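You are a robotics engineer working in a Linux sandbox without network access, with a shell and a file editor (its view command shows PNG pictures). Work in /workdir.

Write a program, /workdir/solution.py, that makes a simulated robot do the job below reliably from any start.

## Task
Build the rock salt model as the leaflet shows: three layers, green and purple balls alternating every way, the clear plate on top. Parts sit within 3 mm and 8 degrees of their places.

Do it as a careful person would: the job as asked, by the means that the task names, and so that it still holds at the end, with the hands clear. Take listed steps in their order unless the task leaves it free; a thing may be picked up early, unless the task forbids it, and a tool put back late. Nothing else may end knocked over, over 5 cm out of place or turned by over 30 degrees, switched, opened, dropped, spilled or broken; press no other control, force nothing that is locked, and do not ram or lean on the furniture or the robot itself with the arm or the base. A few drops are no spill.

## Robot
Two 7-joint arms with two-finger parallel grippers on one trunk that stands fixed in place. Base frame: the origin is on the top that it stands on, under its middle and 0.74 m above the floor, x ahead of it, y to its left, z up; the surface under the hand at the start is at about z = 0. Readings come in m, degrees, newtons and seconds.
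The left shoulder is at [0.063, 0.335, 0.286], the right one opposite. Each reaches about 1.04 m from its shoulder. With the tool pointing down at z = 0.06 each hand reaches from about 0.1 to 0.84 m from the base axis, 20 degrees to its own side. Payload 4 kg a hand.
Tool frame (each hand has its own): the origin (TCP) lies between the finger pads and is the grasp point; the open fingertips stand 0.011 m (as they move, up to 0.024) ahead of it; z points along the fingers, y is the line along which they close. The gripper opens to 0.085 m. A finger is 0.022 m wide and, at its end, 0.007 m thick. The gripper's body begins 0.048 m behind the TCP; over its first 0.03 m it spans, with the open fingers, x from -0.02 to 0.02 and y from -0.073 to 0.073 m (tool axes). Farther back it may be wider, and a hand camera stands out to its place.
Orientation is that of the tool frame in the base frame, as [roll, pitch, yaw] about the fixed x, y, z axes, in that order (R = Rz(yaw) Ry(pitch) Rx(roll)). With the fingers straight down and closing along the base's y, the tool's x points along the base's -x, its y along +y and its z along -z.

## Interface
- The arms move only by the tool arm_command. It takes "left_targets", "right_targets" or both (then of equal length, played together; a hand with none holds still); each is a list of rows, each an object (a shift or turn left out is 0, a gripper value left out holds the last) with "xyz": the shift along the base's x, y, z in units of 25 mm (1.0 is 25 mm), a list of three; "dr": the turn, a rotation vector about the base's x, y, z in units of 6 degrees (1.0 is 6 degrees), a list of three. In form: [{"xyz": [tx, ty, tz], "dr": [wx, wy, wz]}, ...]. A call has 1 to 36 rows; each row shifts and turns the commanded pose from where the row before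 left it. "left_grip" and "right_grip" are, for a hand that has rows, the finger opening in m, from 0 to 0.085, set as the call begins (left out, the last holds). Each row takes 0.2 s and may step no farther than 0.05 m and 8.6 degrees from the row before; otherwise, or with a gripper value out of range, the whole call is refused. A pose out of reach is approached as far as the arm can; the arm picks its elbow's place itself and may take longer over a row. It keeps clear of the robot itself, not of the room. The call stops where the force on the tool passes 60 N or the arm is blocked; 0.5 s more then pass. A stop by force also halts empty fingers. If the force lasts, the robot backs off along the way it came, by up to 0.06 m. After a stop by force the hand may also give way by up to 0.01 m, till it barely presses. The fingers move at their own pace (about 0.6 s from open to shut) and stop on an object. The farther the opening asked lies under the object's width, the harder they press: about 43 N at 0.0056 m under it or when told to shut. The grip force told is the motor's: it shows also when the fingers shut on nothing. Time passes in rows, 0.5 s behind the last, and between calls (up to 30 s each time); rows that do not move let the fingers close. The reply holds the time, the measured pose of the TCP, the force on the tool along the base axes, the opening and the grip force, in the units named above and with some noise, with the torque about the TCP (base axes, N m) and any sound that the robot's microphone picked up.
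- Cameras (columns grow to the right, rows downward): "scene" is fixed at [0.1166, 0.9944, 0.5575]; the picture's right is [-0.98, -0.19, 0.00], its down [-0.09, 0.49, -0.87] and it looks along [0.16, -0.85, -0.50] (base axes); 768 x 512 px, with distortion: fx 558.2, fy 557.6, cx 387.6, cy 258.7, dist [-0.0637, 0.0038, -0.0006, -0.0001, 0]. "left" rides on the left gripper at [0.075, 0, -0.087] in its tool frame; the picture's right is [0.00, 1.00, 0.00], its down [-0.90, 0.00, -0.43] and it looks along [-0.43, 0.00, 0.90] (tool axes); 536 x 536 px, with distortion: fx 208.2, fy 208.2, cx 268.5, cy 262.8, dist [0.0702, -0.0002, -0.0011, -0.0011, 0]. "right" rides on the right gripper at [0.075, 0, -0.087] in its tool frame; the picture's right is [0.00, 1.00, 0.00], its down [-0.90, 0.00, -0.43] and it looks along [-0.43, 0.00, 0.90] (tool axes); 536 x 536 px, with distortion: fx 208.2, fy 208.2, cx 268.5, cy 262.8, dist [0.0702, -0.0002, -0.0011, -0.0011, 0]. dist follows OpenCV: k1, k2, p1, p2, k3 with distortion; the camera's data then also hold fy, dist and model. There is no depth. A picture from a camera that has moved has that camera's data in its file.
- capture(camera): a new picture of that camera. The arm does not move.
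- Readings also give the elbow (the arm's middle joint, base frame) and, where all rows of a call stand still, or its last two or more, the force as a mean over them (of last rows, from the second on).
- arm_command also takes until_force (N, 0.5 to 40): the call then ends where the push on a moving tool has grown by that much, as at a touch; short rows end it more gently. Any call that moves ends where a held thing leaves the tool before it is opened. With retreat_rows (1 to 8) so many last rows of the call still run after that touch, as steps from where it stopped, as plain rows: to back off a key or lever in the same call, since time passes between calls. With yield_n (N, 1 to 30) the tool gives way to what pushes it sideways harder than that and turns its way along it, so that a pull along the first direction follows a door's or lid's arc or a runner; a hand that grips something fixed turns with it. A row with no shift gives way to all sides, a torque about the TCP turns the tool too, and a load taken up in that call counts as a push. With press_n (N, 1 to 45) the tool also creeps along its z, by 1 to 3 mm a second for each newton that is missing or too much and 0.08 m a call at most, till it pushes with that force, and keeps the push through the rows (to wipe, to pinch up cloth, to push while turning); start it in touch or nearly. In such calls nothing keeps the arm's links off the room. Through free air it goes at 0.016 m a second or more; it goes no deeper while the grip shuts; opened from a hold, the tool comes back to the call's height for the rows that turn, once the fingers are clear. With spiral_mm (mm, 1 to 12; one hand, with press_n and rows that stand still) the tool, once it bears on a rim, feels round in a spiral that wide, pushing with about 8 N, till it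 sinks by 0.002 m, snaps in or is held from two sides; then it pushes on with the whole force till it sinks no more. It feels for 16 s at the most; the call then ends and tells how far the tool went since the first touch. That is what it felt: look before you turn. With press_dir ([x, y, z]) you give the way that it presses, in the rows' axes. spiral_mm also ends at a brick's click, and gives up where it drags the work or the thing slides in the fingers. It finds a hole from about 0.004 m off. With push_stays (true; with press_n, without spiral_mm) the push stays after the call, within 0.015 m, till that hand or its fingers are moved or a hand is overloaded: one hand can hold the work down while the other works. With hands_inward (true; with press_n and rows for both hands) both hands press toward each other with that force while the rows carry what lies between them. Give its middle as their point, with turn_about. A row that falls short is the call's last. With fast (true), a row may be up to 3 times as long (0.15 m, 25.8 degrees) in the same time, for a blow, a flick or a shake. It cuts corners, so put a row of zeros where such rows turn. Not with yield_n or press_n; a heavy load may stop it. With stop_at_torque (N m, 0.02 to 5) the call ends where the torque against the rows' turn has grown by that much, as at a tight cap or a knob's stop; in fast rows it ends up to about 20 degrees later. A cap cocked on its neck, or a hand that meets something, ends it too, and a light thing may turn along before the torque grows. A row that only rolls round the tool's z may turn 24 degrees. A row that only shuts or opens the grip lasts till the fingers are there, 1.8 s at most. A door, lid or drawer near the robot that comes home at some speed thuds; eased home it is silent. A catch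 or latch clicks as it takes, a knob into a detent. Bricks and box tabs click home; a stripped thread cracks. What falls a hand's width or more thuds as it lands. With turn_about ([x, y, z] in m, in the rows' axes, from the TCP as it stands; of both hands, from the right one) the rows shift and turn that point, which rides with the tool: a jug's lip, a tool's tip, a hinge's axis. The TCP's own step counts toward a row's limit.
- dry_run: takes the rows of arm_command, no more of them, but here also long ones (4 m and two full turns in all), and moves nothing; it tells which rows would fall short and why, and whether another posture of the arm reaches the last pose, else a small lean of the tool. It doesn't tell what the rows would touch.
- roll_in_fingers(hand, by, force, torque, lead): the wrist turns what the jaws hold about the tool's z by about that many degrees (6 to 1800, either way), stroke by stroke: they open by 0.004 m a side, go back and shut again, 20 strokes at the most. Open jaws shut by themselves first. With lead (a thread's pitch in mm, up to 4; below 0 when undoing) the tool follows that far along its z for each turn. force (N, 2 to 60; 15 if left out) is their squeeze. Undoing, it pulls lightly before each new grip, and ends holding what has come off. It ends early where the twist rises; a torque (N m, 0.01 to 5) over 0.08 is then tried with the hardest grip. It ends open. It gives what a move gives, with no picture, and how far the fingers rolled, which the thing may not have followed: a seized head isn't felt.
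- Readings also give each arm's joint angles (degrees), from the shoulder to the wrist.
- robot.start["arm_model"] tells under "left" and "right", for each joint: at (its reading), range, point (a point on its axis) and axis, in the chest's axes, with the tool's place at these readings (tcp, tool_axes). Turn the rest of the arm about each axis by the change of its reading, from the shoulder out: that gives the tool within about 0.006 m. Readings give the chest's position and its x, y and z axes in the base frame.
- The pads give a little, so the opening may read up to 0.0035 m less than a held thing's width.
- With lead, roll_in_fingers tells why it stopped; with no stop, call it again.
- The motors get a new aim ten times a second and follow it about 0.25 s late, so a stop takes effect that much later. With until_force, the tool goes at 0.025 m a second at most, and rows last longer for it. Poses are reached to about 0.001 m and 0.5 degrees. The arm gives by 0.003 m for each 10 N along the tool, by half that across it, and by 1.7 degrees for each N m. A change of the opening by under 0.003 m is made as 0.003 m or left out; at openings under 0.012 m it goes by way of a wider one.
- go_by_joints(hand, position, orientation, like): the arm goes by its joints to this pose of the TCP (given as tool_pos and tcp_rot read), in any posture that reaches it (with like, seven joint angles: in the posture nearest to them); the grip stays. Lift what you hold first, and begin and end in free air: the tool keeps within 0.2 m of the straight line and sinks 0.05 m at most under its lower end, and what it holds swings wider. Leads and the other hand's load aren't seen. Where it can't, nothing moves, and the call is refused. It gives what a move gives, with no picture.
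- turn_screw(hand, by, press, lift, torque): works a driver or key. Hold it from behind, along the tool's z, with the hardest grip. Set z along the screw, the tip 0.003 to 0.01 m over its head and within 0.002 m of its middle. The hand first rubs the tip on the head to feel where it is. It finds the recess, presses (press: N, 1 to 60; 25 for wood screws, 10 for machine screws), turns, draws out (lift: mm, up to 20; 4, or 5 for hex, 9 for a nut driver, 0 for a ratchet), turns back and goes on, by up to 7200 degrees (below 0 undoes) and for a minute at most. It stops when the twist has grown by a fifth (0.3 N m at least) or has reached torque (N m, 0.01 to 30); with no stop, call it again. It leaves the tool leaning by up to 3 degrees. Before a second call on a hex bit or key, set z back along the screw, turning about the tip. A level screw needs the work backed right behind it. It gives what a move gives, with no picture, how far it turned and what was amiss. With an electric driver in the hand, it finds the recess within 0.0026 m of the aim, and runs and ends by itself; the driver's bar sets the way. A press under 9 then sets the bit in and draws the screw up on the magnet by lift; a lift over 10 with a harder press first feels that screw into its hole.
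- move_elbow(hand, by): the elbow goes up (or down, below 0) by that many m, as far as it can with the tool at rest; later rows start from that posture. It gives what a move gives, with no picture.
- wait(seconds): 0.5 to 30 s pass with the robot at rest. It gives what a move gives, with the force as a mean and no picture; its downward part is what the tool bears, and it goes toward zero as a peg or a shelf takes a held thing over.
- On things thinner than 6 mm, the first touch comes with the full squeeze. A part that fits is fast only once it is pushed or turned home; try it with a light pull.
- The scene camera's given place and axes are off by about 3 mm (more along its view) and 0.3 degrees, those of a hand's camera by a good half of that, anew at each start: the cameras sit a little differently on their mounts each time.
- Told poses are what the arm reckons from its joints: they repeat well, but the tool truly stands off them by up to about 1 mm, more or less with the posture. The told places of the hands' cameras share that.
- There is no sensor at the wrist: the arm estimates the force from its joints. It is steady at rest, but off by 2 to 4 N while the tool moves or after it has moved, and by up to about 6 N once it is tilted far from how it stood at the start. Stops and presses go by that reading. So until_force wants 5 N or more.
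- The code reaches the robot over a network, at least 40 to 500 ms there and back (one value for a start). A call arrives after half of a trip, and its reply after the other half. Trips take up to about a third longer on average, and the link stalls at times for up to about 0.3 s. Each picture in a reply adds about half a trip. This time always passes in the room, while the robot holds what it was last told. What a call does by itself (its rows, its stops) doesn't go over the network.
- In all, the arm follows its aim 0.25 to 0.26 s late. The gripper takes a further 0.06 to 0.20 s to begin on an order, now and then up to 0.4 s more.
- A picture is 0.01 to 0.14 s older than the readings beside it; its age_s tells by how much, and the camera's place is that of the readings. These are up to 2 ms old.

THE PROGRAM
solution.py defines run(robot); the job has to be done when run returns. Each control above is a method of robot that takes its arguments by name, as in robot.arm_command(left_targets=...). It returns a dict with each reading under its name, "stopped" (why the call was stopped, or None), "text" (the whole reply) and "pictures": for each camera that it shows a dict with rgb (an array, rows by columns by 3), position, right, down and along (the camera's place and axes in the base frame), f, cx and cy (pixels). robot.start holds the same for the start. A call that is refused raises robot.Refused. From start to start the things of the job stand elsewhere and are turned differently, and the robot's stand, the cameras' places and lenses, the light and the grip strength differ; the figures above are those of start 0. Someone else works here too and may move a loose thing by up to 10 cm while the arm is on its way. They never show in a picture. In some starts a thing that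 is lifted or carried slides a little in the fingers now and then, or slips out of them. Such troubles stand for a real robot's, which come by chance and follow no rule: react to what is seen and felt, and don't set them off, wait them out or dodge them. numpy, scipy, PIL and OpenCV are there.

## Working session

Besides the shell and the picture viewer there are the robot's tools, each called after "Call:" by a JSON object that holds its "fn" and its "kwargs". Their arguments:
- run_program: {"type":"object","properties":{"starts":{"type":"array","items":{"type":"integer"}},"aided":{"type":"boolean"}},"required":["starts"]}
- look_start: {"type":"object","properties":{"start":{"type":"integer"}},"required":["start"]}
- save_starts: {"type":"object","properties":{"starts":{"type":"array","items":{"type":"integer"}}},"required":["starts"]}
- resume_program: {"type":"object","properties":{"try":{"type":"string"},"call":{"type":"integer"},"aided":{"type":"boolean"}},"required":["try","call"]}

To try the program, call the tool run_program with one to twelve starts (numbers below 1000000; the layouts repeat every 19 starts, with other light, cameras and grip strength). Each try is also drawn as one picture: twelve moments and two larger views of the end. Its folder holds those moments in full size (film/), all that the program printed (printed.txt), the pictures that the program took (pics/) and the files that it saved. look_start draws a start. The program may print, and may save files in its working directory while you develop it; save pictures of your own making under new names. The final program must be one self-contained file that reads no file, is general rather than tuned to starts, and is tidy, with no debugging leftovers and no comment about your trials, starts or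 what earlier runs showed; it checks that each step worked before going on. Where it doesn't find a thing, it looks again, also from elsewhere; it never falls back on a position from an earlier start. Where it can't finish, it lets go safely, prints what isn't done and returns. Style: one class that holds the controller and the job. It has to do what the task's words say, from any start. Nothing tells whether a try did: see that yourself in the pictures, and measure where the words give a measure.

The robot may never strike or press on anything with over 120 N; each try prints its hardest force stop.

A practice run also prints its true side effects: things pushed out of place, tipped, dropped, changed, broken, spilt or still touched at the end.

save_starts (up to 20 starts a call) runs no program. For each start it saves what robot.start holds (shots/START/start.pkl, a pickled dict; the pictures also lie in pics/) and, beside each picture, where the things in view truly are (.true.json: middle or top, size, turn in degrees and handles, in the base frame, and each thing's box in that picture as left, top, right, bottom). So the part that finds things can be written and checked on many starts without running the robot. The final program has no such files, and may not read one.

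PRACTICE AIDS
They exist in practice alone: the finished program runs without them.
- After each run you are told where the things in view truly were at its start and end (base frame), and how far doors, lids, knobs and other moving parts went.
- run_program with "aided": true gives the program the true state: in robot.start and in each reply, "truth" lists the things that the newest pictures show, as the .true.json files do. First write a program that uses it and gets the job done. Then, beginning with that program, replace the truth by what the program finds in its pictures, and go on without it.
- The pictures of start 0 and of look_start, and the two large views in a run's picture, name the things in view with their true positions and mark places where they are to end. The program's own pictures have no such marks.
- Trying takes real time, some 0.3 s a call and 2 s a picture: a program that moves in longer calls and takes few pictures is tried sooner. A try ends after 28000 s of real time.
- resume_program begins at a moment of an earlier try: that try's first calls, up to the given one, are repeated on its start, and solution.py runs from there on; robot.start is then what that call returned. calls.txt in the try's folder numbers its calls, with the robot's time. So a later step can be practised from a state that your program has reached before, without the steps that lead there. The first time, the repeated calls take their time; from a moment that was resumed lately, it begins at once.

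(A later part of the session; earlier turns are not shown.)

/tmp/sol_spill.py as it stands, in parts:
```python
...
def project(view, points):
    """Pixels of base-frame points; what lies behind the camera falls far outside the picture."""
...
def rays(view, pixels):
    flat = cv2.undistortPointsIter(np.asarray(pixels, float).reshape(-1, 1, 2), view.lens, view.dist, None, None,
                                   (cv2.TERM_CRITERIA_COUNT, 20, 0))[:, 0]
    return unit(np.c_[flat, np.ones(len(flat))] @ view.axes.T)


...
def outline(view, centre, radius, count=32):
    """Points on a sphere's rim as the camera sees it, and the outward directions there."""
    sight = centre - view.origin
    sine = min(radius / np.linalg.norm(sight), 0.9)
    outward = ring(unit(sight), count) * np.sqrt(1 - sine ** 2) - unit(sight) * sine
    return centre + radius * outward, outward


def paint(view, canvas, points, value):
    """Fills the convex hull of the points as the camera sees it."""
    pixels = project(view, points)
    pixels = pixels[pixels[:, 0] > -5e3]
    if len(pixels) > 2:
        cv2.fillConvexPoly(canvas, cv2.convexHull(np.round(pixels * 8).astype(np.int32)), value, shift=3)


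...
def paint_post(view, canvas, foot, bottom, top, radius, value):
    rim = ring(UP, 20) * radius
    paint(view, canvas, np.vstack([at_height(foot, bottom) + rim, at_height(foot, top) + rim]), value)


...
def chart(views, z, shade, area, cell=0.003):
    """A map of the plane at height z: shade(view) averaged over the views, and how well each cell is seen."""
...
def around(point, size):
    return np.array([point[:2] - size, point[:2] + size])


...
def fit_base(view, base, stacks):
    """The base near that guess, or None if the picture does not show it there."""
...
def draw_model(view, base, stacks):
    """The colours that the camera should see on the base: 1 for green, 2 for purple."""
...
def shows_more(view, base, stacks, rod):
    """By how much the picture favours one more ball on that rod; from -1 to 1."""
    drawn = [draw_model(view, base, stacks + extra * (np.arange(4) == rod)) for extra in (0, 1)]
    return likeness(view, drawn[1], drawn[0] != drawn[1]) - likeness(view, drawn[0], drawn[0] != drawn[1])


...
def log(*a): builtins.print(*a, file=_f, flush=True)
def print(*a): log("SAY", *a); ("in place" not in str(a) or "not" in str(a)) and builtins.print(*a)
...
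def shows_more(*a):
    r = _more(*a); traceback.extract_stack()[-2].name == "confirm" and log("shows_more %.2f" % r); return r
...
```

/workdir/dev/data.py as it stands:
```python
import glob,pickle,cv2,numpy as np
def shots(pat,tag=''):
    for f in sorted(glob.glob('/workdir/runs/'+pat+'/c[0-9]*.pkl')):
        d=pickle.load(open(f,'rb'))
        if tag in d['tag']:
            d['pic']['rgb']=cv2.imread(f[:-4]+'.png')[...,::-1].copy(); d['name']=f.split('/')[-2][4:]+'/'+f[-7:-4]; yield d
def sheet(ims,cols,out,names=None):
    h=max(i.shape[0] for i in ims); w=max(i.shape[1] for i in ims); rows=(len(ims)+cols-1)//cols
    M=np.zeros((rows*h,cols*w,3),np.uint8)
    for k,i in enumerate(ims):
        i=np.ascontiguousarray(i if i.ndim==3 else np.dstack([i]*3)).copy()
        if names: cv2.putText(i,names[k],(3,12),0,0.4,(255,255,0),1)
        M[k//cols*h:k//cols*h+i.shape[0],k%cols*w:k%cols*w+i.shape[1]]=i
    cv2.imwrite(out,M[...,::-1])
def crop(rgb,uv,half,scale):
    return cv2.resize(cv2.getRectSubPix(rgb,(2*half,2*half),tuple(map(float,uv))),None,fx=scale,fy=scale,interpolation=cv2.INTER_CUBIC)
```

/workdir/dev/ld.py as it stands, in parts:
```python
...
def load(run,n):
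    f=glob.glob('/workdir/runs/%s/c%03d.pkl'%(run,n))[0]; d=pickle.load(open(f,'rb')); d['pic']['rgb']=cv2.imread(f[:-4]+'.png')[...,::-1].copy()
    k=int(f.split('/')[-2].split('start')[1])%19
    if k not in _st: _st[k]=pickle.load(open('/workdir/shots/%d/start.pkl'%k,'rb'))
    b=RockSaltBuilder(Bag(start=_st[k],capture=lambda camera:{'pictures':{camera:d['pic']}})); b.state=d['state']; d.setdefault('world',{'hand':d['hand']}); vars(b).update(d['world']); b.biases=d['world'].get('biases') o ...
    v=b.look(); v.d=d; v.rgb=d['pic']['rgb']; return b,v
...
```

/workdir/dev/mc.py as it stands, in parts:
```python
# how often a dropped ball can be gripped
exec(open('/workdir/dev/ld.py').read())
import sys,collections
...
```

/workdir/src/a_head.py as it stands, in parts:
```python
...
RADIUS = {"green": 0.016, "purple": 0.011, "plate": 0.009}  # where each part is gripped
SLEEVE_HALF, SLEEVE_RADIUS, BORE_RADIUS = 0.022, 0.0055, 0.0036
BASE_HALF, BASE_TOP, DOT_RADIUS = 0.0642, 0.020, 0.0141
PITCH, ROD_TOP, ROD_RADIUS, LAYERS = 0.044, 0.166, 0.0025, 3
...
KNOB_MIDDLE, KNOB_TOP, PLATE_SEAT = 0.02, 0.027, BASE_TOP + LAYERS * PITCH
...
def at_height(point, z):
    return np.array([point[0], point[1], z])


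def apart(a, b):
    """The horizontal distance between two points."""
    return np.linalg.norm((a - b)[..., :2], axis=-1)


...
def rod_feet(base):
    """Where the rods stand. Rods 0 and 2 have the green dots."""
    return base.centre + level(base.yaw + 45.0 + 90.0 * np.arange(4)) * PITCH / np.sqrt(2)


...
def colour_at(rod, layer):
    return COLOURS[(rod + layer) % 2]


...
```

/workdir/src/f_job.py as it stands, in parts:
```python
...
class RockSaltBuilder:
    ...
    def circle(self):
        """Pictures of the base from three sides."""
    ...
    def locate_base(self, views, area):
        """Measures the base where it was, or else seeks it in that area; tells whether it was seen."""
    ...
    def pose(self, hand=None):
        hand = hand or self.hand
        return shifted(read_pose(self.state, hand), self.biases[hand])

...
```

```bash
cd /workdir && ls runs/016_start64 | grep -v "^c[0-9]" ; cat > dev/t2.py <<'E'
exec(open('/workdir/dev/ld.py').read())
ims=[]
for n in (143,144,145,146,151):
    b,v=load('016_start64',n); im=v.rgb.copy()
    for p,c in (([0.6318,-0.3194,0.016],(255,0,0)),([0.6417,-0.3095,0.23],(255,255,0))):
        q=project(v,np.array(p)); 
        if q[0]>-5e3: cv2.circle(im,tuple(q.astype(int)),14,c,1)
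    cv2.putText(im,'%d %s'%(n,np.round(b.pose(),2)),(5,15),0,0.45,(255,255,0)); ims.append(im)
ims.append(ims[0]*0)
cv2.imwrite('/tmp/a.png',np.vstack([np.hstack(ims[:3]),np.hstack(ims[3:])])[...,::-1])
E
python dev/t2.py
```

```text
calls.txt
film
film.png
log.txt
pics
printed.txt
solution.py
```

View /tmp/a.png

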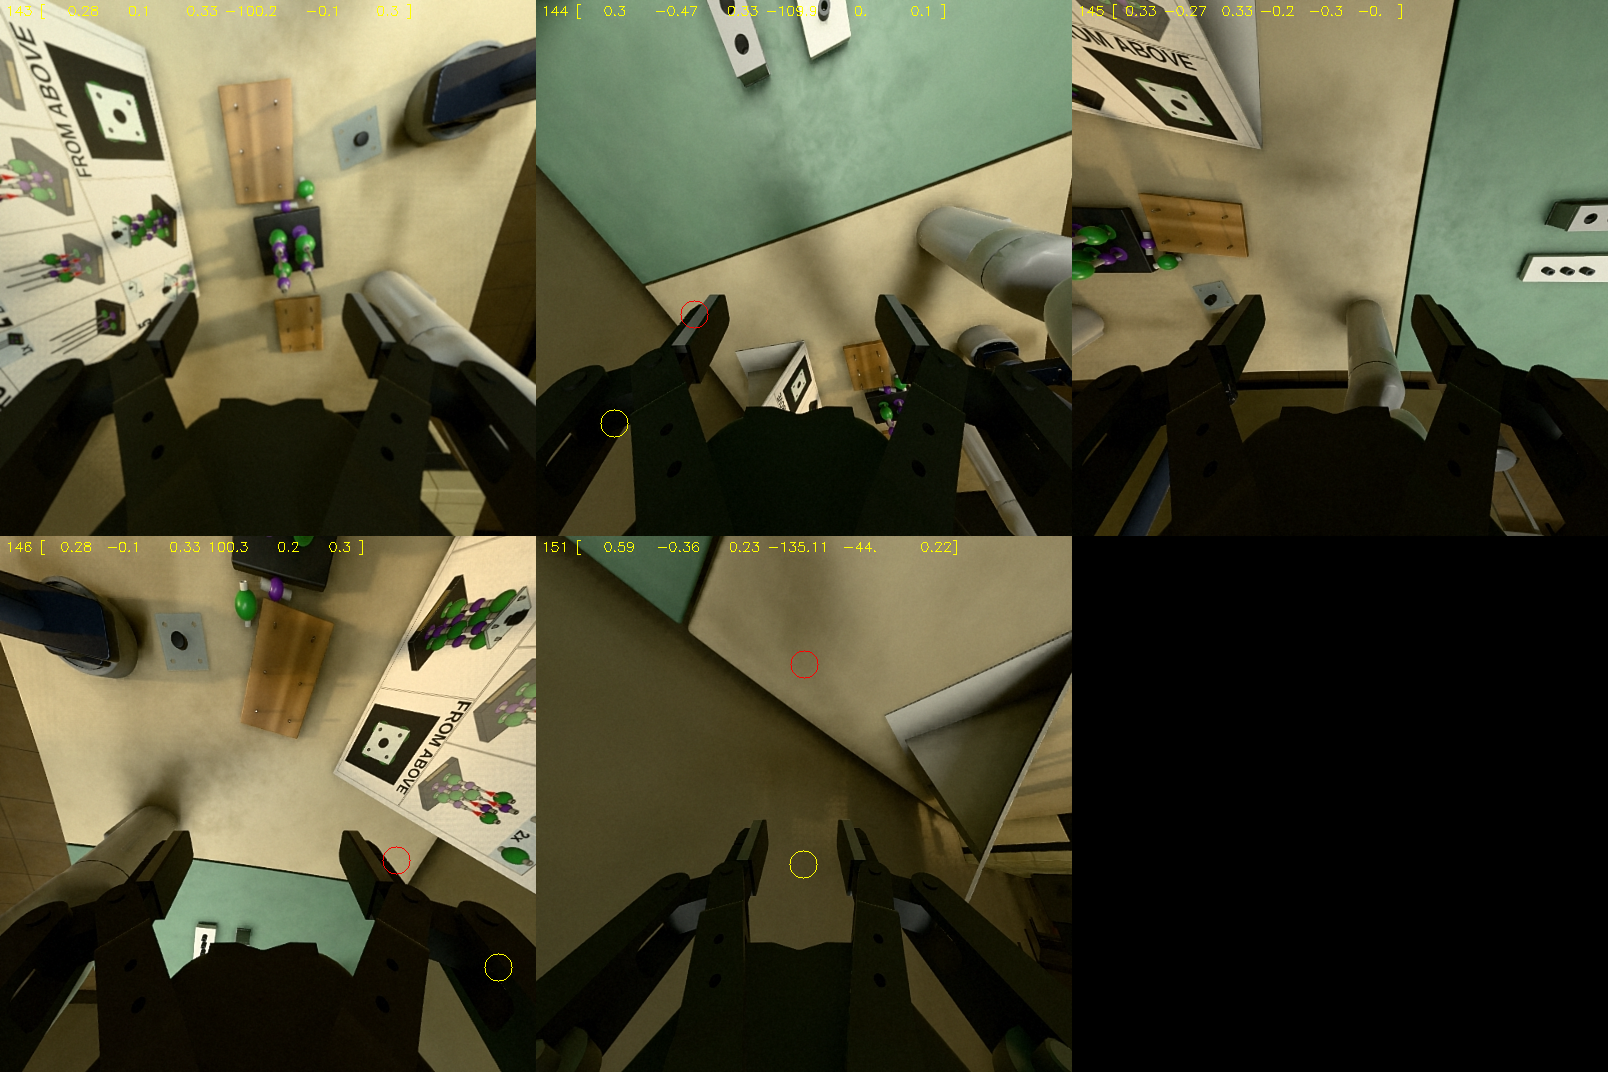

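```bash
cd /workdir && cat > dev/t2.py <<'E'
exec(open('/workdir/dev/ld.py').read())
def g(v,px,z=0):
    r=rays(v,np.array([px],float))[0]; return v.origin+r*(z-v.origin[2])/r[2]
b,v=load('016_start64',151)
print([g(v,p) for p in ((154,92),(400,272),(170,0))])
b,v=load('016_start64',144)
print([g(v,p) for p in ((108,285),(535,133))])
import json
print(open('shots/7/pics/'+sorted(f for f in __import__('os').listdir('shots/7/pics') if 'true' in f)[0]).read()[:1500])
E
python dev/t2.py; ls shots/7 shots/7/pics; sed -n 1135,1160p runs/016_start64/log.txt | cut -c1-260
```

```text
[array([ 0.7 , -0.42,  0.  ]), array([0.7 , 0.41, 0.  ]), array([ 0.63, -0.43,  0.  ])]
[array([ 0.7 , -0.42,  0.  ]), array([-0.13, -0.42,  0.  ])]
{"time_s": 0.0, "things": [{"name": "lattice base", "centre": [0.255, 0.18, 0.083], "size": [0.13, 0.13, 0.166], "yaw": -90.0, "tilt": 0, "foot_top_z": [0.0, 0.166], "box": [-33, -32, 125, 143]}, {"name": "green chloride ball", "centre": [0.346, -0.082, 0.022], "size": [0.032, 0.032, 0.044], "yaw": 82.0, "tilt": 0, "foot_top_z": [0.0, 0.044]}, {"name": "purple sodium ball", "centre": [0.164, 0.118, 0.022], "size": [0.022, 0.022, 0.044], "yaw": -167.0, "tilt": 0, "foot_top_z": [0.0, 0.044]}, {"name": "green chloride ball", "centre": [0.149, 0.169, 0.022], "size": [0.032, 0.032, 0.044], "yaw": 73.0, "tilt": 0, "foot_top_z": [0.0, 0.044]}, {"name": "purple sodium ball", "centre": [0.201, -0.27, 0.022], "size": [0.022, 0.022, 0.044], "yaw": -59.0, "tilt": 0, "foot_top_z": [0.0, 0.044]}, {"name": "purple sodium ball", "centre": [0.146, 0.284, 0.022], "size": [0.022, 0.022, 0.044], "yaw": 108.0, "tilt": 0, "foot_top_z": [0.0, 0.044]}, {"name": "green chloride ball", "centre": [0.338, -0.186, 0.022], "size": [0.032, 0.032, 0.044], "yaw": -22.0, "tilt": 0, "foot_top_z":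 [0.0, 0.044]}, {"name": "purple sodium ball", "centre": [0.215, 0.283, 0.022], "size": [0.022, 0.022, 0.044], "yaw": 9.0, "tilt": 0, "foot_top_z": [0.0, 0.044], "box": [94, -2, 135, 41]}, {"name": "green chloride ball", "centre": [0.356, 0.142, 0.022], "size": [0.032, 0.032, 0.044], "yaw": -165.0, "tilt": 0, "foot_top_z": [0.0, 0.044], "box": [21, 153, 66, 182]}, {"name": "green chloride ball", "centre": [0.223, 0.434
shots/7:
pics
start.pkl

shots/7/pics:
000_left.json
000_left.png
000_left.true.json
000_right.json
000_right.png
000_right.true.json
000_scene.json
000_scene.png
000_scene.true.json
plan_install None
plan_put_down {yaw=260.000 rest=0 pose=[0.3633 -0.4329 0.0275 -100.0 71.0 -2.3]}
  #770 t1888 l m 28 [0.3633 -0.4329 0.2300 -100.0 71.0 -2.3] err [ 0.6  0.4 -0.5] [ 0.2 -0.1 -0. ] F [-3.4, 1.2, -1.5] w 0.0208 J [ 26  76 -70  71  16  10  53] de 0.23 
  #772 pic 204
held {kind=purple centre=[-0.0007 0.0001 0.0180] ax=[ 0.94 -0.   -0.34]} sh 0.92 n 22 true-est [1.  1.  1.7] tilt 178
base False {centre=[0.2535 0.1810 0.0000] yaw=89.017}
plan_put_down {yaw=260.000 rest=0 pose=[0.3630 -0.4336 0.0284 -100.0 69.9 0.0373]}
  #773 t1898 l m 1 [0.3630 -0.4336 0.2300 -100.0 69.9 0.0373] err [ 0.3 -0.2  0.4] [ 0.2 -0.2 -0.1] F [-3.7, 3.0, -2.2] w 0.0208 J [ 49  56  -9  72 -95  38 124] de 0.03 
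  #774 t1900 l m 4 [0.3630 -0.4336 0.0984 -100.0 69.9 0.0373] err [-0.1  0.7 -0.2] [-0.3  0.   0.1] F [-2.9, -0.6, -0.7] w 0.014 J [  48   69  -12   71 -105   40  143] de 0.05 FAIL stopped in row 5 (left hand): the held thing left the tool; the commanded pose 
SAY purple: not held
  #775 t1902 l m 1 [0.3629 -0.4329 0.0982 -100.3 69.9 0.1031] err [ 0.1  0.1 -0.2] [-0.1 -0.1 -0. ] F [-2.8, -0.6, -0.7] w 0.0328 J [  48   69  -12   71 -105   40  143] de 0.05 
  #776 t1904 l m 4 [0.3630 -0.4328 0.2300 -100.4 69.8 0.0691] err [-0.4 -0.1  0.8] [ 0.1 -0.   0. ] F [-3.2, 1.3, -3.9] w 0.0328 J [ 48  56 -10  72 -94  38 124] de 0.04 
  #777 t1908 l m 60 [0.2600 0.5400 0.3300 170.0 0.0000 0.0000] err [ 432.  -583.3  -16.4] [159.9  48.8  -1.9] F [-7.9, 1.2, 0.3] w 0.0844 J [ 53  34  38  85 -58  26  44] de 0.25 FAIL stopped in row 20 (left hand): the force on the tool passed its limit at 60 N
  #778 t1910 l m 2 [0.6741 -0.0075 0.3136 -30.1 48.8 -1.9] err [ 2.4 -0.8 -1.5] [-0.6  0.  -0.1] F [-0.6, -0.2, 1.5] w 0.0852 J [ 50  30  35  91 -62  25  53] de 0.08 
  #779 t1917 l m 30 [0.2600 0.5400 0.3300 170.0 0.0000 0.0000] err [-0.3  0.2  0.6] [0.  0.  0.1] F [-0.5, 0.2, -0.6] w 0.0852 J [ 29  34 120 106 -29  92 -75] de 0.26 
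  #780 pic 205
  #781 t1920 l m 7 [0.3647 0.3299 0.3200 170.0 0.0000 0.0000] err [0.2 0.3 0. ] [-0.   0.2 -0.1] F [-1.2, 0.6, -0.9] w 0.0852 J [  63   46  123  106  -38  101 -109] de 0.34 
UNWIND [28.7, 34.4, 119.7, 106.0, -29.4, 92.5, -75.4] [32.2, -1.0, 32.6, 105.2, 0.2, 75.5, -169.7]
  #784 t1934 l m 19 [0.4200 0.4000 0.3300 40.0 0.0000 0.0000] err [ 0.1 -0.9  1.4] [0.1 0.1 0. ] F [-1.5, -0.5, -0.1] w 0.0852 J [ 15   8  31  94  -4  79 -24] de 0.02 
  #785 pic 206
  #786 t1937 l m 9 [0.4200 0.1200 0.3300 -20.0 0.0000 0.0000] err [-0.1 -1.3 -1.2] [-0.3  0.2 -0.3] F [-0.9, 0.1, 0.0] w 0.0852 J [39 15 12 86 -3 80 -7] de 0.01 
  #787 pic 207
  #788 t1944 l m 21 [0.2200 0.1200 0.3300 -165.0 0.0000 0.0000] err [0.5 1.9 1.5] [-0.  -0.2  0.3] F [-1.0, 0.9, -0.8] w 0.0852 J [ 44  -6  -7 108  -1  78 114] de 0.00 
  #789 pic 208
  #790 t1951 l m 29 [0.3900 0.5600 0.3400 35.0 0.0000 0.0000] err [-1.4 -0.3  0.9] [ 0.3  0.1 -0.4] F [-0.9, 1.0, -0.4] w 0.0852 J [-7 13 37 87 -8 82  9] de 0.04 
  #791 t1957 r m 20 [0.2600 -0.5400 0.3300 -170.0 0.0000 0.0000] err [0.5 0.3 1.1] [0.  0.1 0. ] F [-0.1, 0.0, -0.1] w 0.0852 J [  -1   -4   43  105    3   78 -127] de 0.03 
```

```bash
cd /workdir && cat > /tmp/m.py <<'E'
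import cv2,glob,numpy as np
ims=[]
for k in range(19):
    f=sorted(glob.glob('/workdir/shots/%d/pics/*scene.png'%k))[0]
    im=cv2.resize(cv2.imread(f),(384,256),interpolation=cv2.INTER_AREA); cv2.putText(im,str(k),(5,20),0,0.7,(0,255,255),2); ims.append(im)
ims.append(ims[0]*0)
cv2.imwrite('/tmp/a.png',np.vstack([np.hstack(ims[i:i+5]) for i in range(0,20,5)]))
E
python /tmp/m.py
```

```text
(no output)
```

View /tmp/a.png

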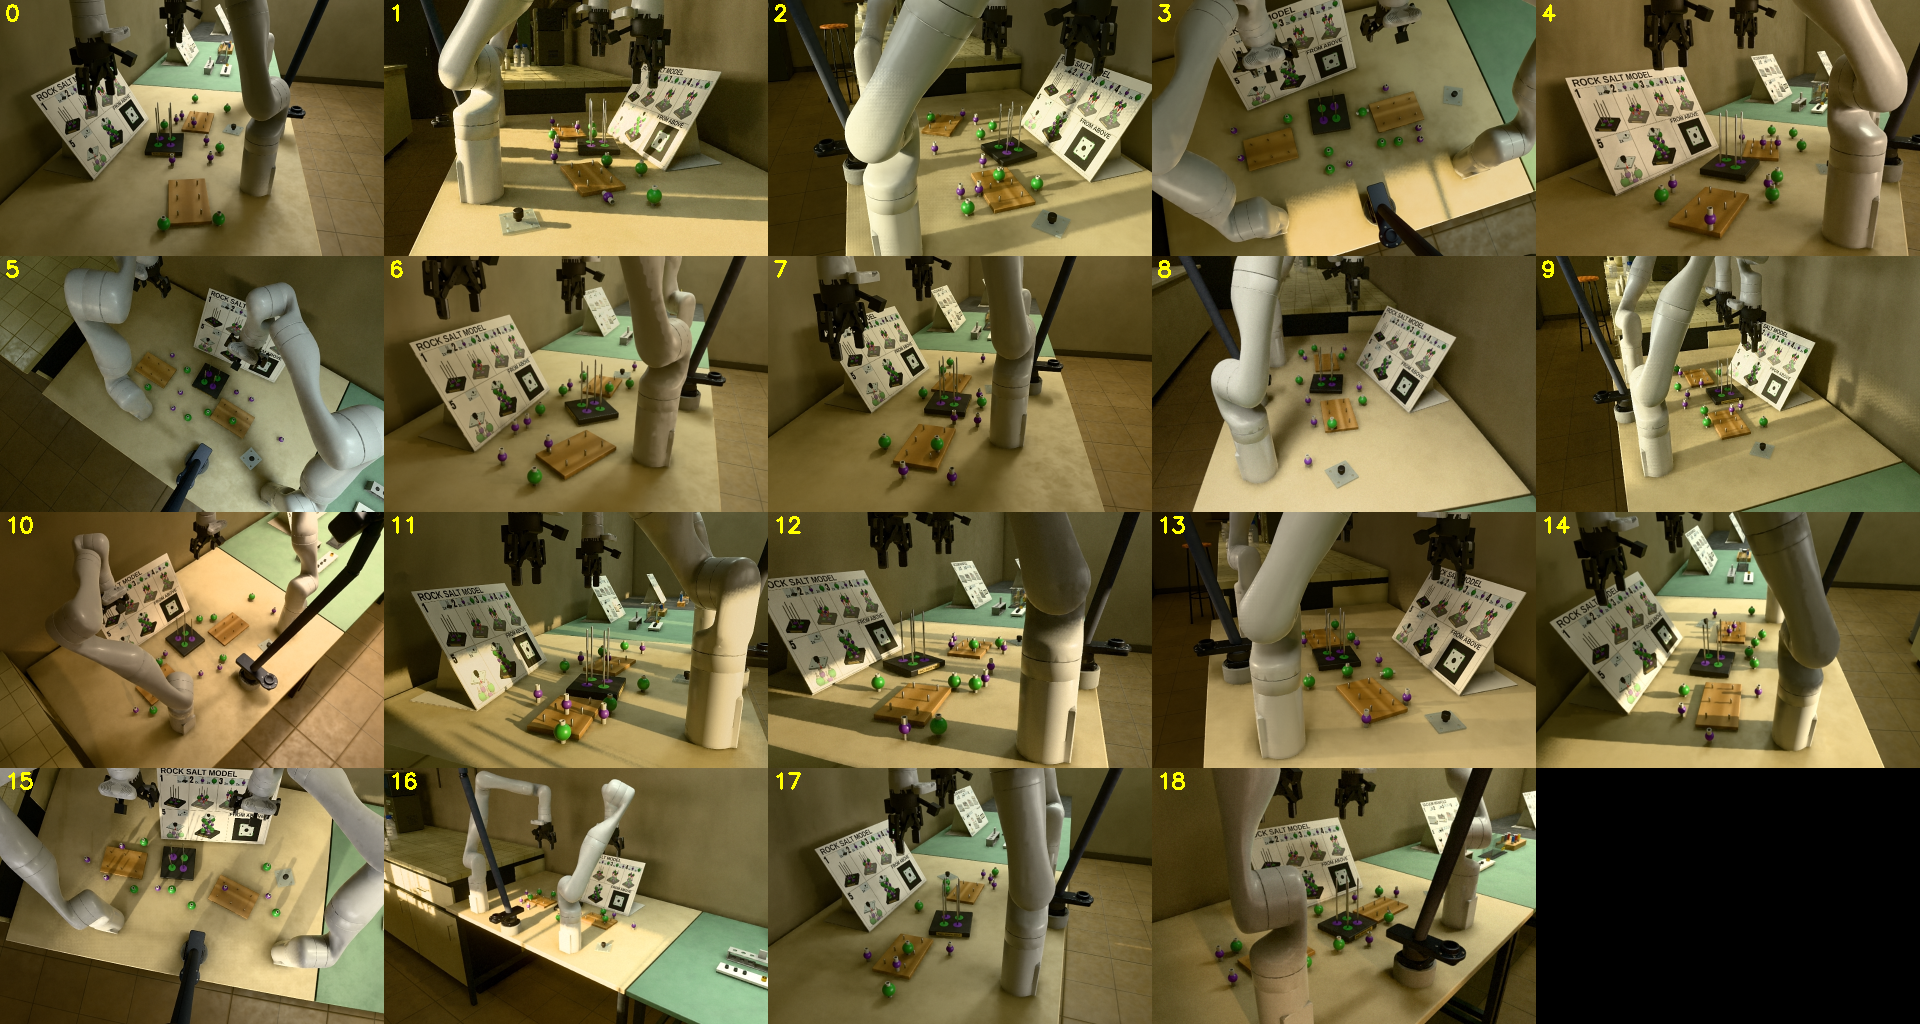

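```bash
cd /workdir && cat > dev/t2.py <<'E'
exec(open('/workdir/dev/ld.py').read())
runs={}
for r in sorted(glob.glob('/workdir/runs/0*_start*')):
    if len(glob.glob(r+'/c00[1-6].pkl'))==6 and int(r.split('/')[-1][:3])>=8: runs[int(r.split('start')[1])%19]=r.split('/')[-1]
print(runs)
ims=[]
A=np.array([[-0.3,-0.9],[0.9,1.0]])
for k in range(19):
    if k not in runs: ims.append(ims[-1]*0); continue
    vs=[load(runs[k],n)[1] for n in range(1,7)]
    ch=[chart(vs,0.0,lambda v:v.image[...,c],A,0.004).value for c in range(3)]
    im=np.clip(np.dstack(ch)*1.2,0,255).astype(np.uint8)[::-1,::-1].copy()
    for x in (0,0.6,0.7): im[int((0.9-x)/0.004),::4]=(255,0,0)
    for y in (-0.6,-0.4,0,0.4,0.6): im[::4,int((1.0-y)/0.004)]=(255,0,0)
    cv2.putText(im,str(k),(5,20),0,0.7,(255,255,0),2); ims.append(im)
ims.append(ims[0]*0)
cv2.imwrite('/tmp/a.png',np.vstack([np.hstack(ims[i:i+4]) for i in range(0,20,4)])[...,::-1])
E
python dev/t2.py
```

```text
{0: '013_start57', 2: '013_start59', 1: '013_start58', 4: '013_start61', 5: '013_start62', 6: '016_start63', 7: '016_start64', 8: '016_start65', 9: '016_start66', 10: '016_start67', 11: '016_start68', 12: '016_start69', 3: '013_start60', 13: '016_start70', 14: '012_start52', 15: '012_start53', 16: '012_start54', 17: '012_start55', 18: '012_start56'}
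```

View /tmp/a.png

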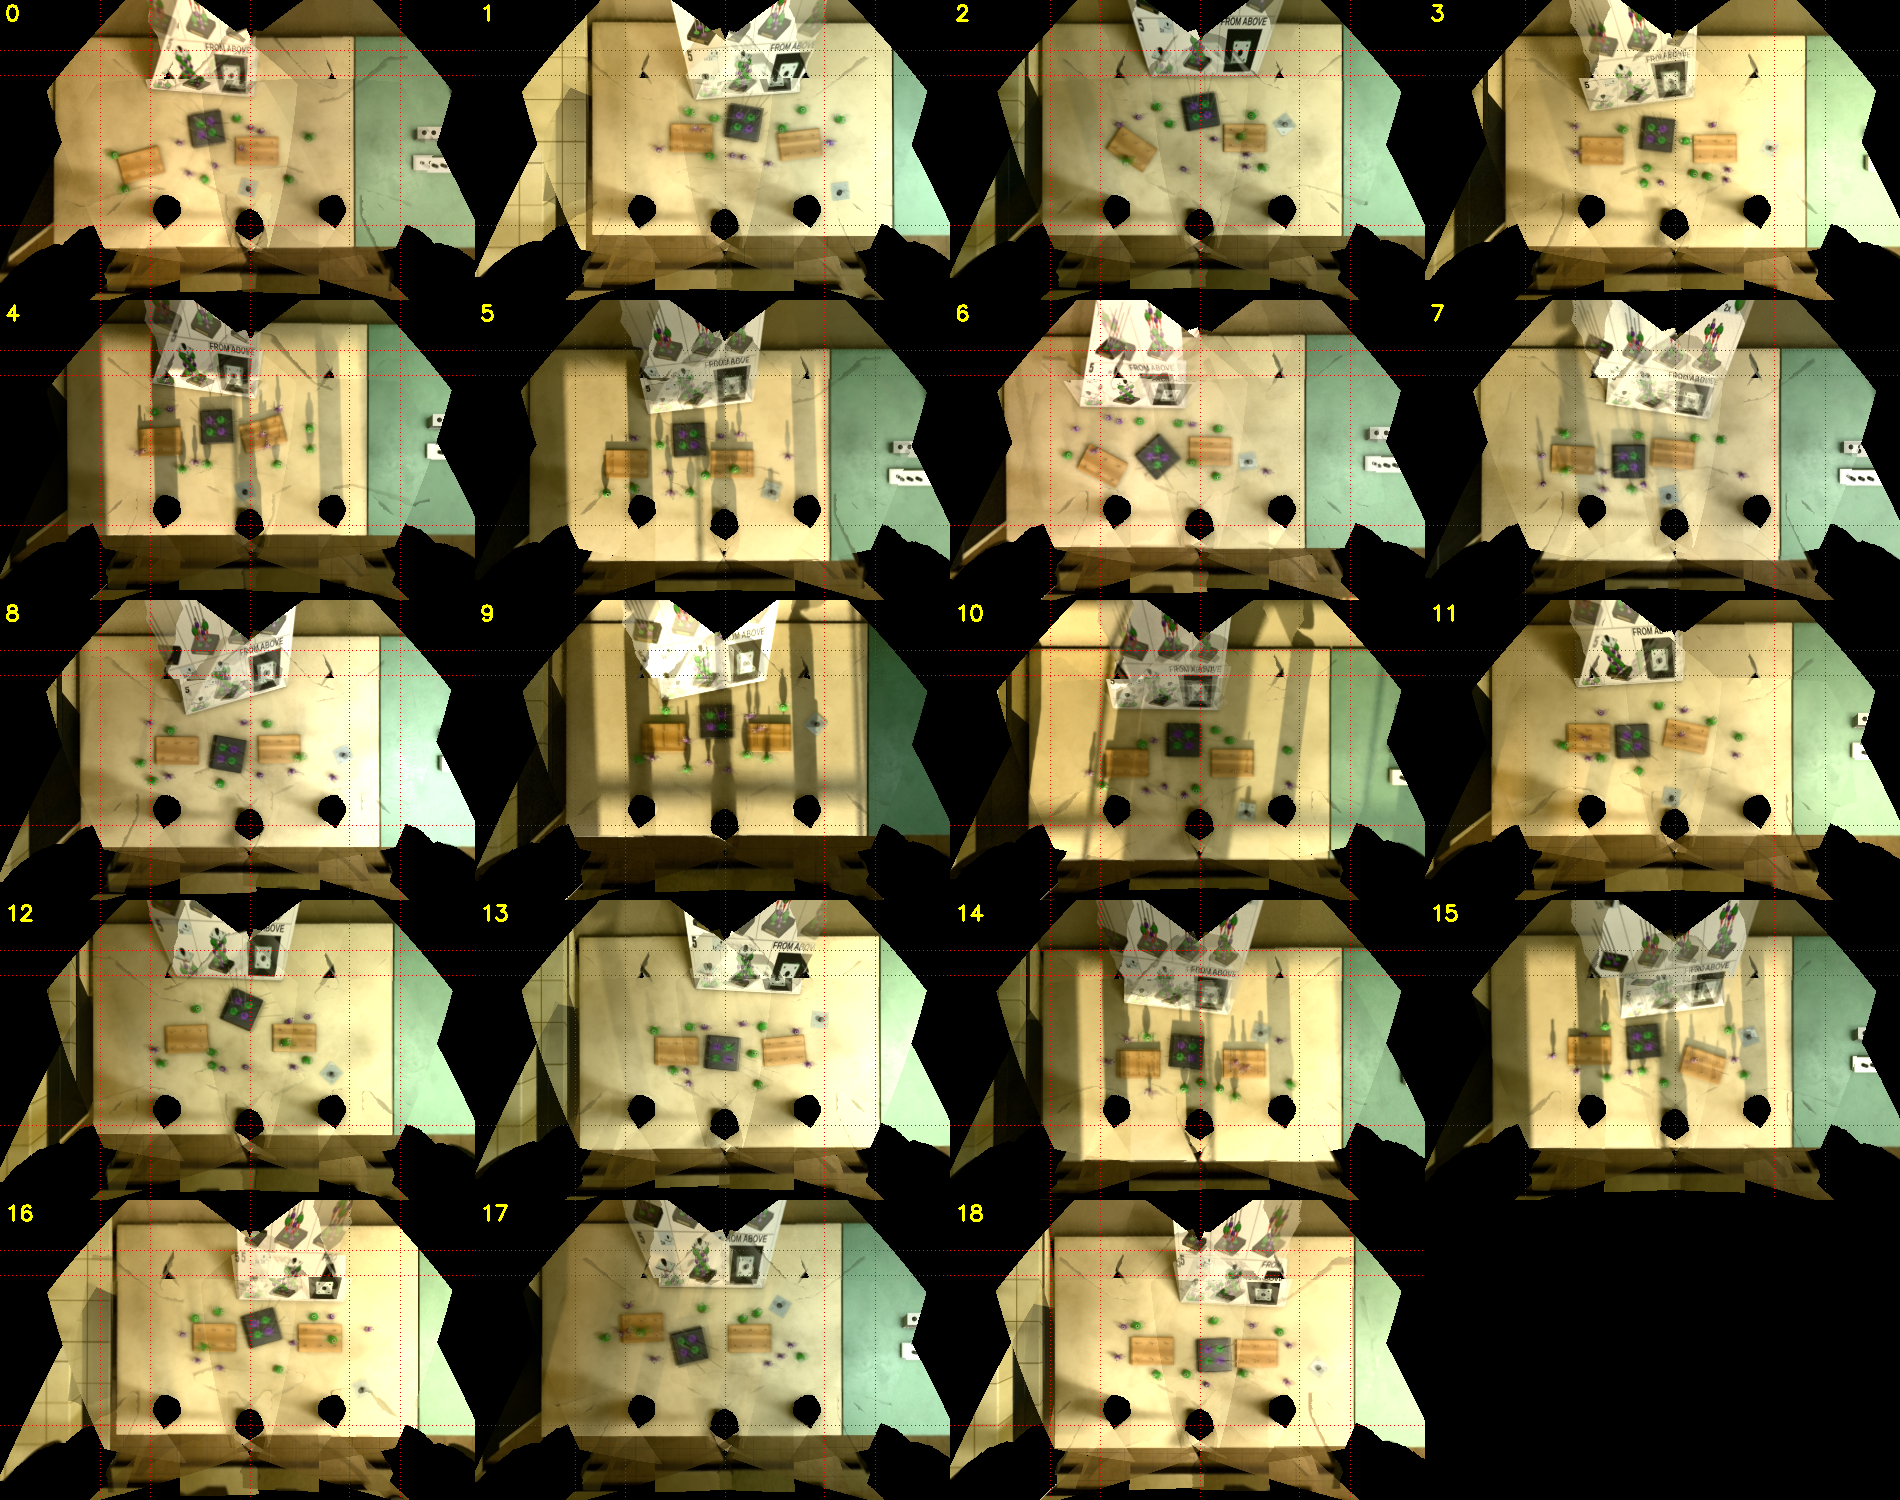

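```bash
cd /workdir && sed -n 283,293p src/f_job.py; grep -n "SAY\|RECOUNT\|INSPECT\|SPILL\|shows_more" runs/016_start66/log.txt | cut -c1-120 | head -70; grep -n MISS runs/016_start66/log.txt | awk -F: '{printf "%s ",$1}'
```

```text
        routes = np.stack([shifted(poses, k * rise * UP) for k in (0, 0.3, 0.6, 1)], 1)
        best, _ = cheapest(self.arms[self.hand], routes, np.array(costs), self.open_hand(), self.solids())
        return None if best is None else Bag(kind=kind, rod=rods[best], turn=turns[best], pose=poses[best], over=routes[best, -1])

    def plan_put_down(self, like=None):
        kind, solids = self.held.kind, self.solids()
        spots = np.array([like.spot] if like else [[x, y, 0.0] for x in np.arange(0.18, 0.45, 0.03) for y in np.arange(-0.45, 0.46, 0.03)])
        room = distances(spots + 0.012 * UP, solids) - (0.06 if kind == "plate" else 0.035)
        reach = np.array([apart(spots, arm.shoulder) for arm in self.arms.values()])
        usable = (room > 0) & (reach.min(0) > 0.18) & (np.abs(reach - 0.45) < 0.18).any(0)
        if kind == "plate":
83:RECOUNT [0 0 0 0] [0 0 1 0]
93:shows_more 0.85
94:SAY green: in place
126:shows_more 0.61
127:SAY purple: in place
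159:shows_more 0.51
160:SAY purple: in place
178:SPILL [0.3154 0.0314 0.0872 182.1 -15.0 0.0000]
208:INSPECT [1 1 1 1] False
251:shows_more 0.82
252:SAY purple: in place
285:shows_more 0.88
286:SAY green: in place
304:SPILL [0.4373 0.1180 0.1062 271.8 15.0 0.0000]
335:INSPECT [2 1 1 2] False
377:shows_more -0.86
378:SAY purple: not seen in place
401:RECOUNT [2 1 1 2] [2 1 0 2]
402:INSPECT [2 1 0 2] False
443:shows_more 0.03
444:SAY green: in place
482:shows_more -0.12
483:SAY purple: not seen in place
509:INSPECT [2 1 1 2] False
543:SAY purple: not held
573:INSPECT [2 1 1 2] False
644:shows_more 0.82
645:SAY green: in place
2250:SAY purple: not held
2280:INSPECT [2 2 1 2] False
2320:SAY Not done: 7 of the 12 balls are on the rods, and the top plate is not.
705 715 725 739 747 755 796 806 814 824 832 840 881 891 899 909 917 925 965 975 983 993 1005 1015 1057 1066 1074 1084 1094 1104 1144 1155 1163 1173 1181 1189 1229 1238 1247 1258 1268 1278 1319 1329 1339 1353 1361 1371 1411 1420 1428 1438 1446 1456 1496 1505 1513 1523 1531 1541 1582 1592 1600 1610 1618 1628 1669 1679 1687 1697 1706 1716 1757 1767 1775 1783 1791 1801 1841 1851 1859 1869 1877 1887 1928 1938 1946 1956 1964 1975 2016 2026 2036 2050 2058 2066 2108 2118 2126 2136 2146 2155 2196 2206 2214 2224 2234 2242 
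```

```bash
cd /workdir && sed -n 72,95p runs/016_start66/log.txt | cut -c1-200; grep -c RECOUNT runs/0*/log.txt | grep -v ":0"; grep -h -B3 RECOUNT runs/0{08,12,13,16}*/log.txt | grep "RECOUNT"
```

```text
measure True {kind=green centre=[0.2275 0.1475 0.0220] ax=[0. 0. 1.]} true-est [-0.5 -0.5 -0. ] tilt 0
  #45 t115 r m 1 [0.2275 0.1475 0.0340 -45.0 0.0000 0.0000] err [-0.4  0.5  0.5] [-0.4  0.1  0.1] F [1.7, -0.2, -0.2] w 0.0432 J [  73   45    3   94   -3   41 -114] de 0.01 
  #46 t117 r m 1 [0.2271 0.1480 0.0345 -45.4 0.1000 0.1000] err [ 0.  -0.1 -0.2] [ 0.   0.1 -0. ] F [1.6, -0.2, -0.1] w 0.0312 J [  73   45    3   94   -3   41 -114] de 0.00 
hold 0.032 0.0312 {kind=green centre=[0.0005 0.0000 0.0123] ax=[ 0. -0. -1.]}
  #47 t118 r m 3 [0.2271 0.1479 0.0543 -45.4 0.2000 0.1000] err [-0.1 -0.6 -0.3] [0. 0. 0.] F [0.3, -1.2, -2.4] w 0.0312 J [  73   43    3   93   -3   44 -114] de 0.01 
  #48 t120 r m 6 [0.2270 0.1473 0.2300 -45.4 0.2000 0.1000] err [-0.5 -0.1  0.4] [0. 0. 0.] F [1.5, -0.7, -1.8] w 0.0312 J [  74   30    5   81   -2   70 -114] de 0.01 
plan_install {kind=green rod=0 turn=45 pose=[0.4278 0.0549 0.1240 47.0 0.2000 0.1000]}
  #49 t124 r m 14 [0.4278 0.0549 0.2153 47.0 0.2000 0.1000] err [ 1.   0.2 -1. ] [-0.1 -0.2 -0.3] F [0.0, -0.1, 0.4] w 0.0312 J [ 38  36 -15  76  10  70  -7] de 0.04 
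  #50 pic 19
held {kind=green centre=[-0.0006 0.0000 0.0135] ax=[ 0. -0. -1.]} sh 0.79 n 23 true-est [0.6 2.4 1.2] tilt 0
base True {centre=[0.4068 0.0328 0.0000] yaw=1.888}
RECOUNT [0 0 0 0] [0 0 1 0]
  #51 t125 r m 1 [0.4285 0.0559 0.2165 46.9 0.2000 0.1000] err [-0.5  0.5  0.5] [ 0.5  0.2 -0.1] F [0.7, 0.1, -0.5] w 0.0312 J [ 38  35 -16  76   9  70  -6] de 0.04 
  #52 t131 r c 24 [0.4285 0.0559 0.1240 46.9 0.2000 0.1000] err [-1.  -1.2 -1.2] [-0.1 -0.4  0.3] F [-0.8, -5.1, 2.3] w 0.0312 J [ 38  41 -14  83  11  57  -8] de 0.05 
  #53 pic 20
thread [0. 0. 0.]
  #54 t133 r m 1 [0.4275 0.0547 0.1228 46.8 -0.2000 0.4000] err [-0.1  0.  -0.4] [0. 0. 0.] F [0.8, -0.9, 0.6] w 0.0428 J [ 38  41 -14  83  11  57  -8] de 0.05 
  #55 t134 r m 3 [0.4274 0.0547 0.1524 46.8 -0.2000 0.4000] err [1.1 1.  1. ] [0.  0.1 0. ] F [0.8, -0.3, -0.9] w 0.0428 J [ 38  39 -15  81  10  61  -7] de 0.04 
  #56 t136 r m 3 [0.4274 0.0547 0.2300 46.8 -0.2000 0.4000] err [-0.6  0.7  0.3] [-0.1  0.1  0. ] F [1.6, -0.8, -1.3] w 0.0428 J [ 38  35 -15  74   9  73  -6] de 0.04 
  #57 t137 r m 2 [0.4616 0.0911 0.2300 46.8 -0.2000 0.4000] err [-0.1 -0.1 -1.4] [-0.1  0.2  0. ] F [0.9, -1.1, -0.7] w 0.0852 J [ 39  42 -14  61   9  78  -6] de 0.04 
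  #58 pic 21
shows_more 0.85
SAY green: in place
PICK {part={kind=purple centre=[0.2505 0.0606 0.0220] ax=[0. 0. 1.]} hand=right rough=False pose=[0.2505 0.0606 0.0340 45.0 0.0000 0.0000] cost=0.126} [1 0 1 0]
runs/013_start57/log.txt:1
runs/016_start66/log.txt:2
RECOUNT [1 0 0 1] [1 1 0 1]
RECOUNT [0 0 0 0] [0 0 1 0]
RECOUNT [2 1 1 2] [2 1 0 2]
```

```bash
cd /workdir && cat > dev/t2.py <<'E'
exec(open('/workdir/dev/ld.py').read())
b,v=load('016_start66',19)
b.locate_base([v], around(b.base.centre, 0.2))
print([shows_more(v,b.base,b.stacks,r) for r in range(4)])
dr=[draw_model(v,b.base,b.stacks+e*(np.arange(4)==2)) for e in (0,1)]
print(((dr[0]!=dr[1])&(v.clear>.99)).sum(), (dr[0]!=dr[1]).sum())
pal=np.array([[0,0,0],[0,255,0],[200,0,255]],np.uint8)
seen=np.where(v.tint["green"] > 0.2, 1, 2 * (v.tint["purple"] > 0.2))
ims=[v.rgb]+[(pal[d]*(0.4+0.6*v.clear[...,None])+30*v.clear[...,None]*(d==0)[...,None]).astype(np.uint8) for d in dr+[seen]]
ims=[cv2.resize(i[200:450,140:390],None,fx=2,fy=2,interpolation=cv2.INTER_NEAREST) for i in ims]
cv2.imwrite('/tmp/a.png',np.hstack(ims)[...,::-1])
E
python dev/t2.py
```

```text
[np.float64(-0.27014218009478674), np.float64(0.01149425287356326), np.float64(0.4583333333333333), np.float64(0.0)]
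44 156
```

View /tmp/a.png

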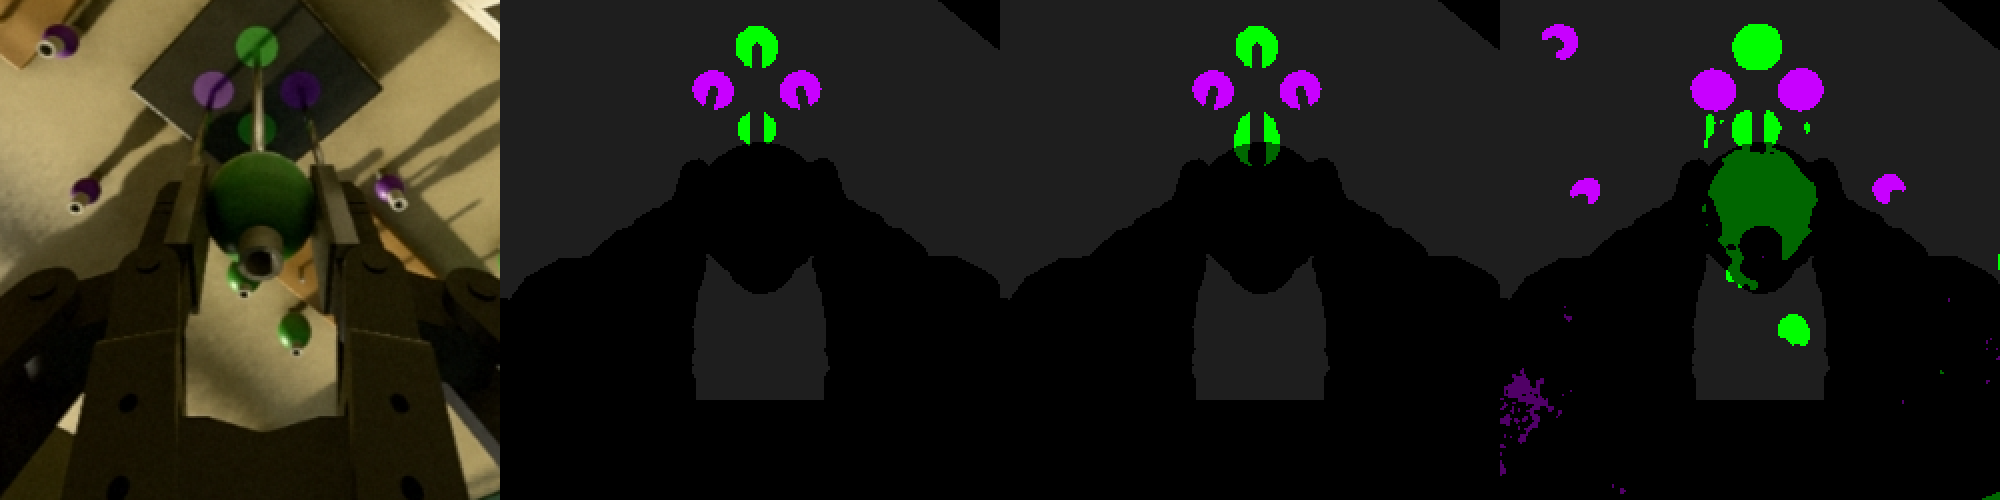

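```bash
cd /workdir && grep -n -B12 -A3 RECOUNT runs/013_start57/log.txt | cut -c1-150 | tail -22; for r in runs/0{08,12,13,16}_start*; do echo -n "$(basename $r):$(grep -c 'is built' $r/log.txt) "; done; nproc
```

```text
212-  #141 pic 48
213-  #142 t310 r m 21 [0.2200 -0.1200 0.3300 165.0 0.0000 0.0000] err [-0.  -0.2  0.4] [-0.2  0.3 -0.4] F [0.5, 0.0, -0.7] w 0.0853 J [ 37  -6 -13 10
214-  #143 pic 49
215-base True {centre=[0.3810 0.1705 0.0000] yaw=9.950}
216-  #144 t322 r m 29 [0.3900 -0.5600 0.3400 -35.0 0.0000 0.0000] err [ 1.4 -0.4 -1.3] [ 0.1 -0.1  0.3] F [-0.9, 2.4, -0.8] w 0.0853 J [-11  14  32  
217-  #145 t328 l m 26 [0.3810 0.1705 0.2300 -146.4 0.0000 0.0000] err [-0.2 -0.2 -0.5] [-0.2  0.1 -0.2] F [-0.2, -0.3, 0.4] w 0.0853 J [ 10  13 -20 1
218-  #146 pic 50
219-  #147 t333 l m 18 [0.3810 0.1705 0.2300 -26.4 0.0000 0.0000] err [ 0.4 -0.2 -0.3] [0.3 0.2 0. ] F [0.0, -2.0, -1.7] w 0.0853 J [ 25  12  -2 108  
220-  #148 pic 51
221-  #149 t337 l m 18 [0.3810 0.1705 0.2300 93.6 0.0000 0.0000] err [0.1 0.  0.2] [-0.3 -0.1 -0.1] F [0.8, -0.1, -0.1] w 0.0853 J [  41   12   18  10
222-  #150 pic 52
223-base True {centre=[0.3816 0.1701 0.0000] yaw=9.771}
224:RECOUNT [1 0 0 1] [1 1 0 1]
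225-INSPECT [1 1 0 1] False
226-SURVEY {centre=[0.5250 0.1990 0.0000] yaw=-5.000} {centre=[0.3816 0.1701 0.0000] yaw=9.771} {centre=[0.2956 -0.0297 0.0000] yaw=89.531} {centre=[0
227-    {kind=green centre=[0.1497 0.4986 0.0220] ax=[0. 0. 1.]}
008_start19:1 008_start2:0 008_start20:1 008_start23:1 008_start24:1 008_start25:1 008_start26:1 008_start27:1 008_start28:1 008_start29:0 008_start30:1 008_start31:0 012_start40:1 012_start41:1 012_start45:1 012_start48:1 012_start49:1 012_start50:1 012_start51:1 012_start52:1 012_start53:0 012_start54:1 012_start55:1 012_start56:1 013_start57:1 013_start58:0 013_start59:1 013_start60:1 013_start61:0 013_start62:1 016_start63:1 016_start64:0 016_start65:1 016_start66:0 016_start67:1 016_start68:1 016_start69:1 016_start70:1 2
```

```bash
cd /workdir && cat > dev/cnt.py <<'E'
exec(open('/workdir/dev/ld.py').read())
from multiprocessing import Pool
def draw2(view, base, stacks):
    canvas = np.zeros(view.clear.shape, np.uint8)
    feet = list(enumerate(rod_feet(base)))
    for rod, foot in feet:
        paint_post(view, canvas, foot, BASE_TOP, BASE_TOP, DOT_RADIUS, 1 + rod % 2)
    for layer in range(LAYERS):
        z = BASE_TOP + PITCH * (layer + 0.5)
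        for rod, foot in feet:
            if layer < stacks[rod]:
                radius = RADIUS[colour_at(rod, layer)]
                paint_post(view, canvas, foot, z - SLEEVE_HALF, z, SLEEVE_RADIUS, 4)
                paint(view, canvas, outline(view, at_height(foot, z), radius)[0], 1 + (rod + layer) % 2)
                paint_post(view, canvas, foot, z + 0.9 * radius, z + SLEEVE_HALF, SLEEVE_RADIUS, 4)
        for rod, foot in feet:
            if layer >= stacks[rod]:
                paint_post(view, canvas, foot, z - SLEEVE_HALF, z + SLEEVE_HALF, ROD_RADIUS, 3)
    for rod, foot in feet:
        paint_post(view, canvas, foot, PLATE_SEAT, ROD_TOP, ROD_RADIUS, 3)
    return canvas
def work(run):
    P=[pickle.load(open(f,'rb')) for f in sorted(glob.glob('/workdir/runs/%s/c[0-9]*.pkl'%run))]
    out=[]
    for i,d in enumerate(P):
        w=d['world']
        if w['base'] is None or w['hand'] not in w['mounts'] or d['tag'] not in ('circle','install','confirm','pick'): continue
        nxt=[p for p in P[i:] if p['tag']=='pick']
        if not nxt: continue
        st=w['stacks'] if d['tag'] in('pick','install') else nxt[0]['world']['stacks']
        if st.sum()==12 and d['tag']!='pick': continue
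        o=np.array(d['pic']['position'])
        if o[2]<0.28 or apart(o,w['base'].centre)>0.3: continue
        b,v=load(run,i+1); base=fit_base(v,b.base,st)
        if not base: continue
        seen=np.where(v.tint["green"] > 0.2, 1, 2 * (v.tint["purple"] > 0.2)).astype(np.uint8)
        d0=draw2(v,base,st)
        for rod in range(4):
            for ch in (1,-1):
                o2=st+ch*(np.arange(4)==rod)
                if not 0<=o2[rod]<=3 or np.ptp(o2)>1: continue
                d1=draw2(v,base,o2); ys,xs=np.nonzero(d0!=d1)
                if not len(ys): continue
                s=np.s_[max(ys.min()-3,0):ys.max()+4,max(xs.min()-3,0):xs.max()+4]
                out.append(dict(run=run,n=i+1,tag=d['tag'],off=apart(o,base.centre),rod=rod,ch=ch,layer=min(st[rod],o2[rod]),t=d0[s].copy(),f=d1[s].copy(),seen=seen[s].copy(),clear=v.clear[s]>.99,g=v.tint['green'][s].astype(np.float16),p=v.tint['purple'][s].astype(np.float16)))
    return out
runs=[r.split('/')[-1] for r in sorted(glob.glob('/workdir/runs/01[236]*')+glob.glob('/workdir/runs/008*')) if 'is built' in open(r+'/log.txt').read()]
with Pool(2) as p: R=sum(p.map(work,runs),[])
pickle.dump(R,open('/tmp/cnt.pkl','wb')); print(len(R))
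E
time OMP_NUM_THREADS=1 OPENBLAS_NUM_THREADS=1 python dev/cnt.py
```

```text
5347
real	2m14.820s
user	4m17.073s
sys	0m1.924s
```

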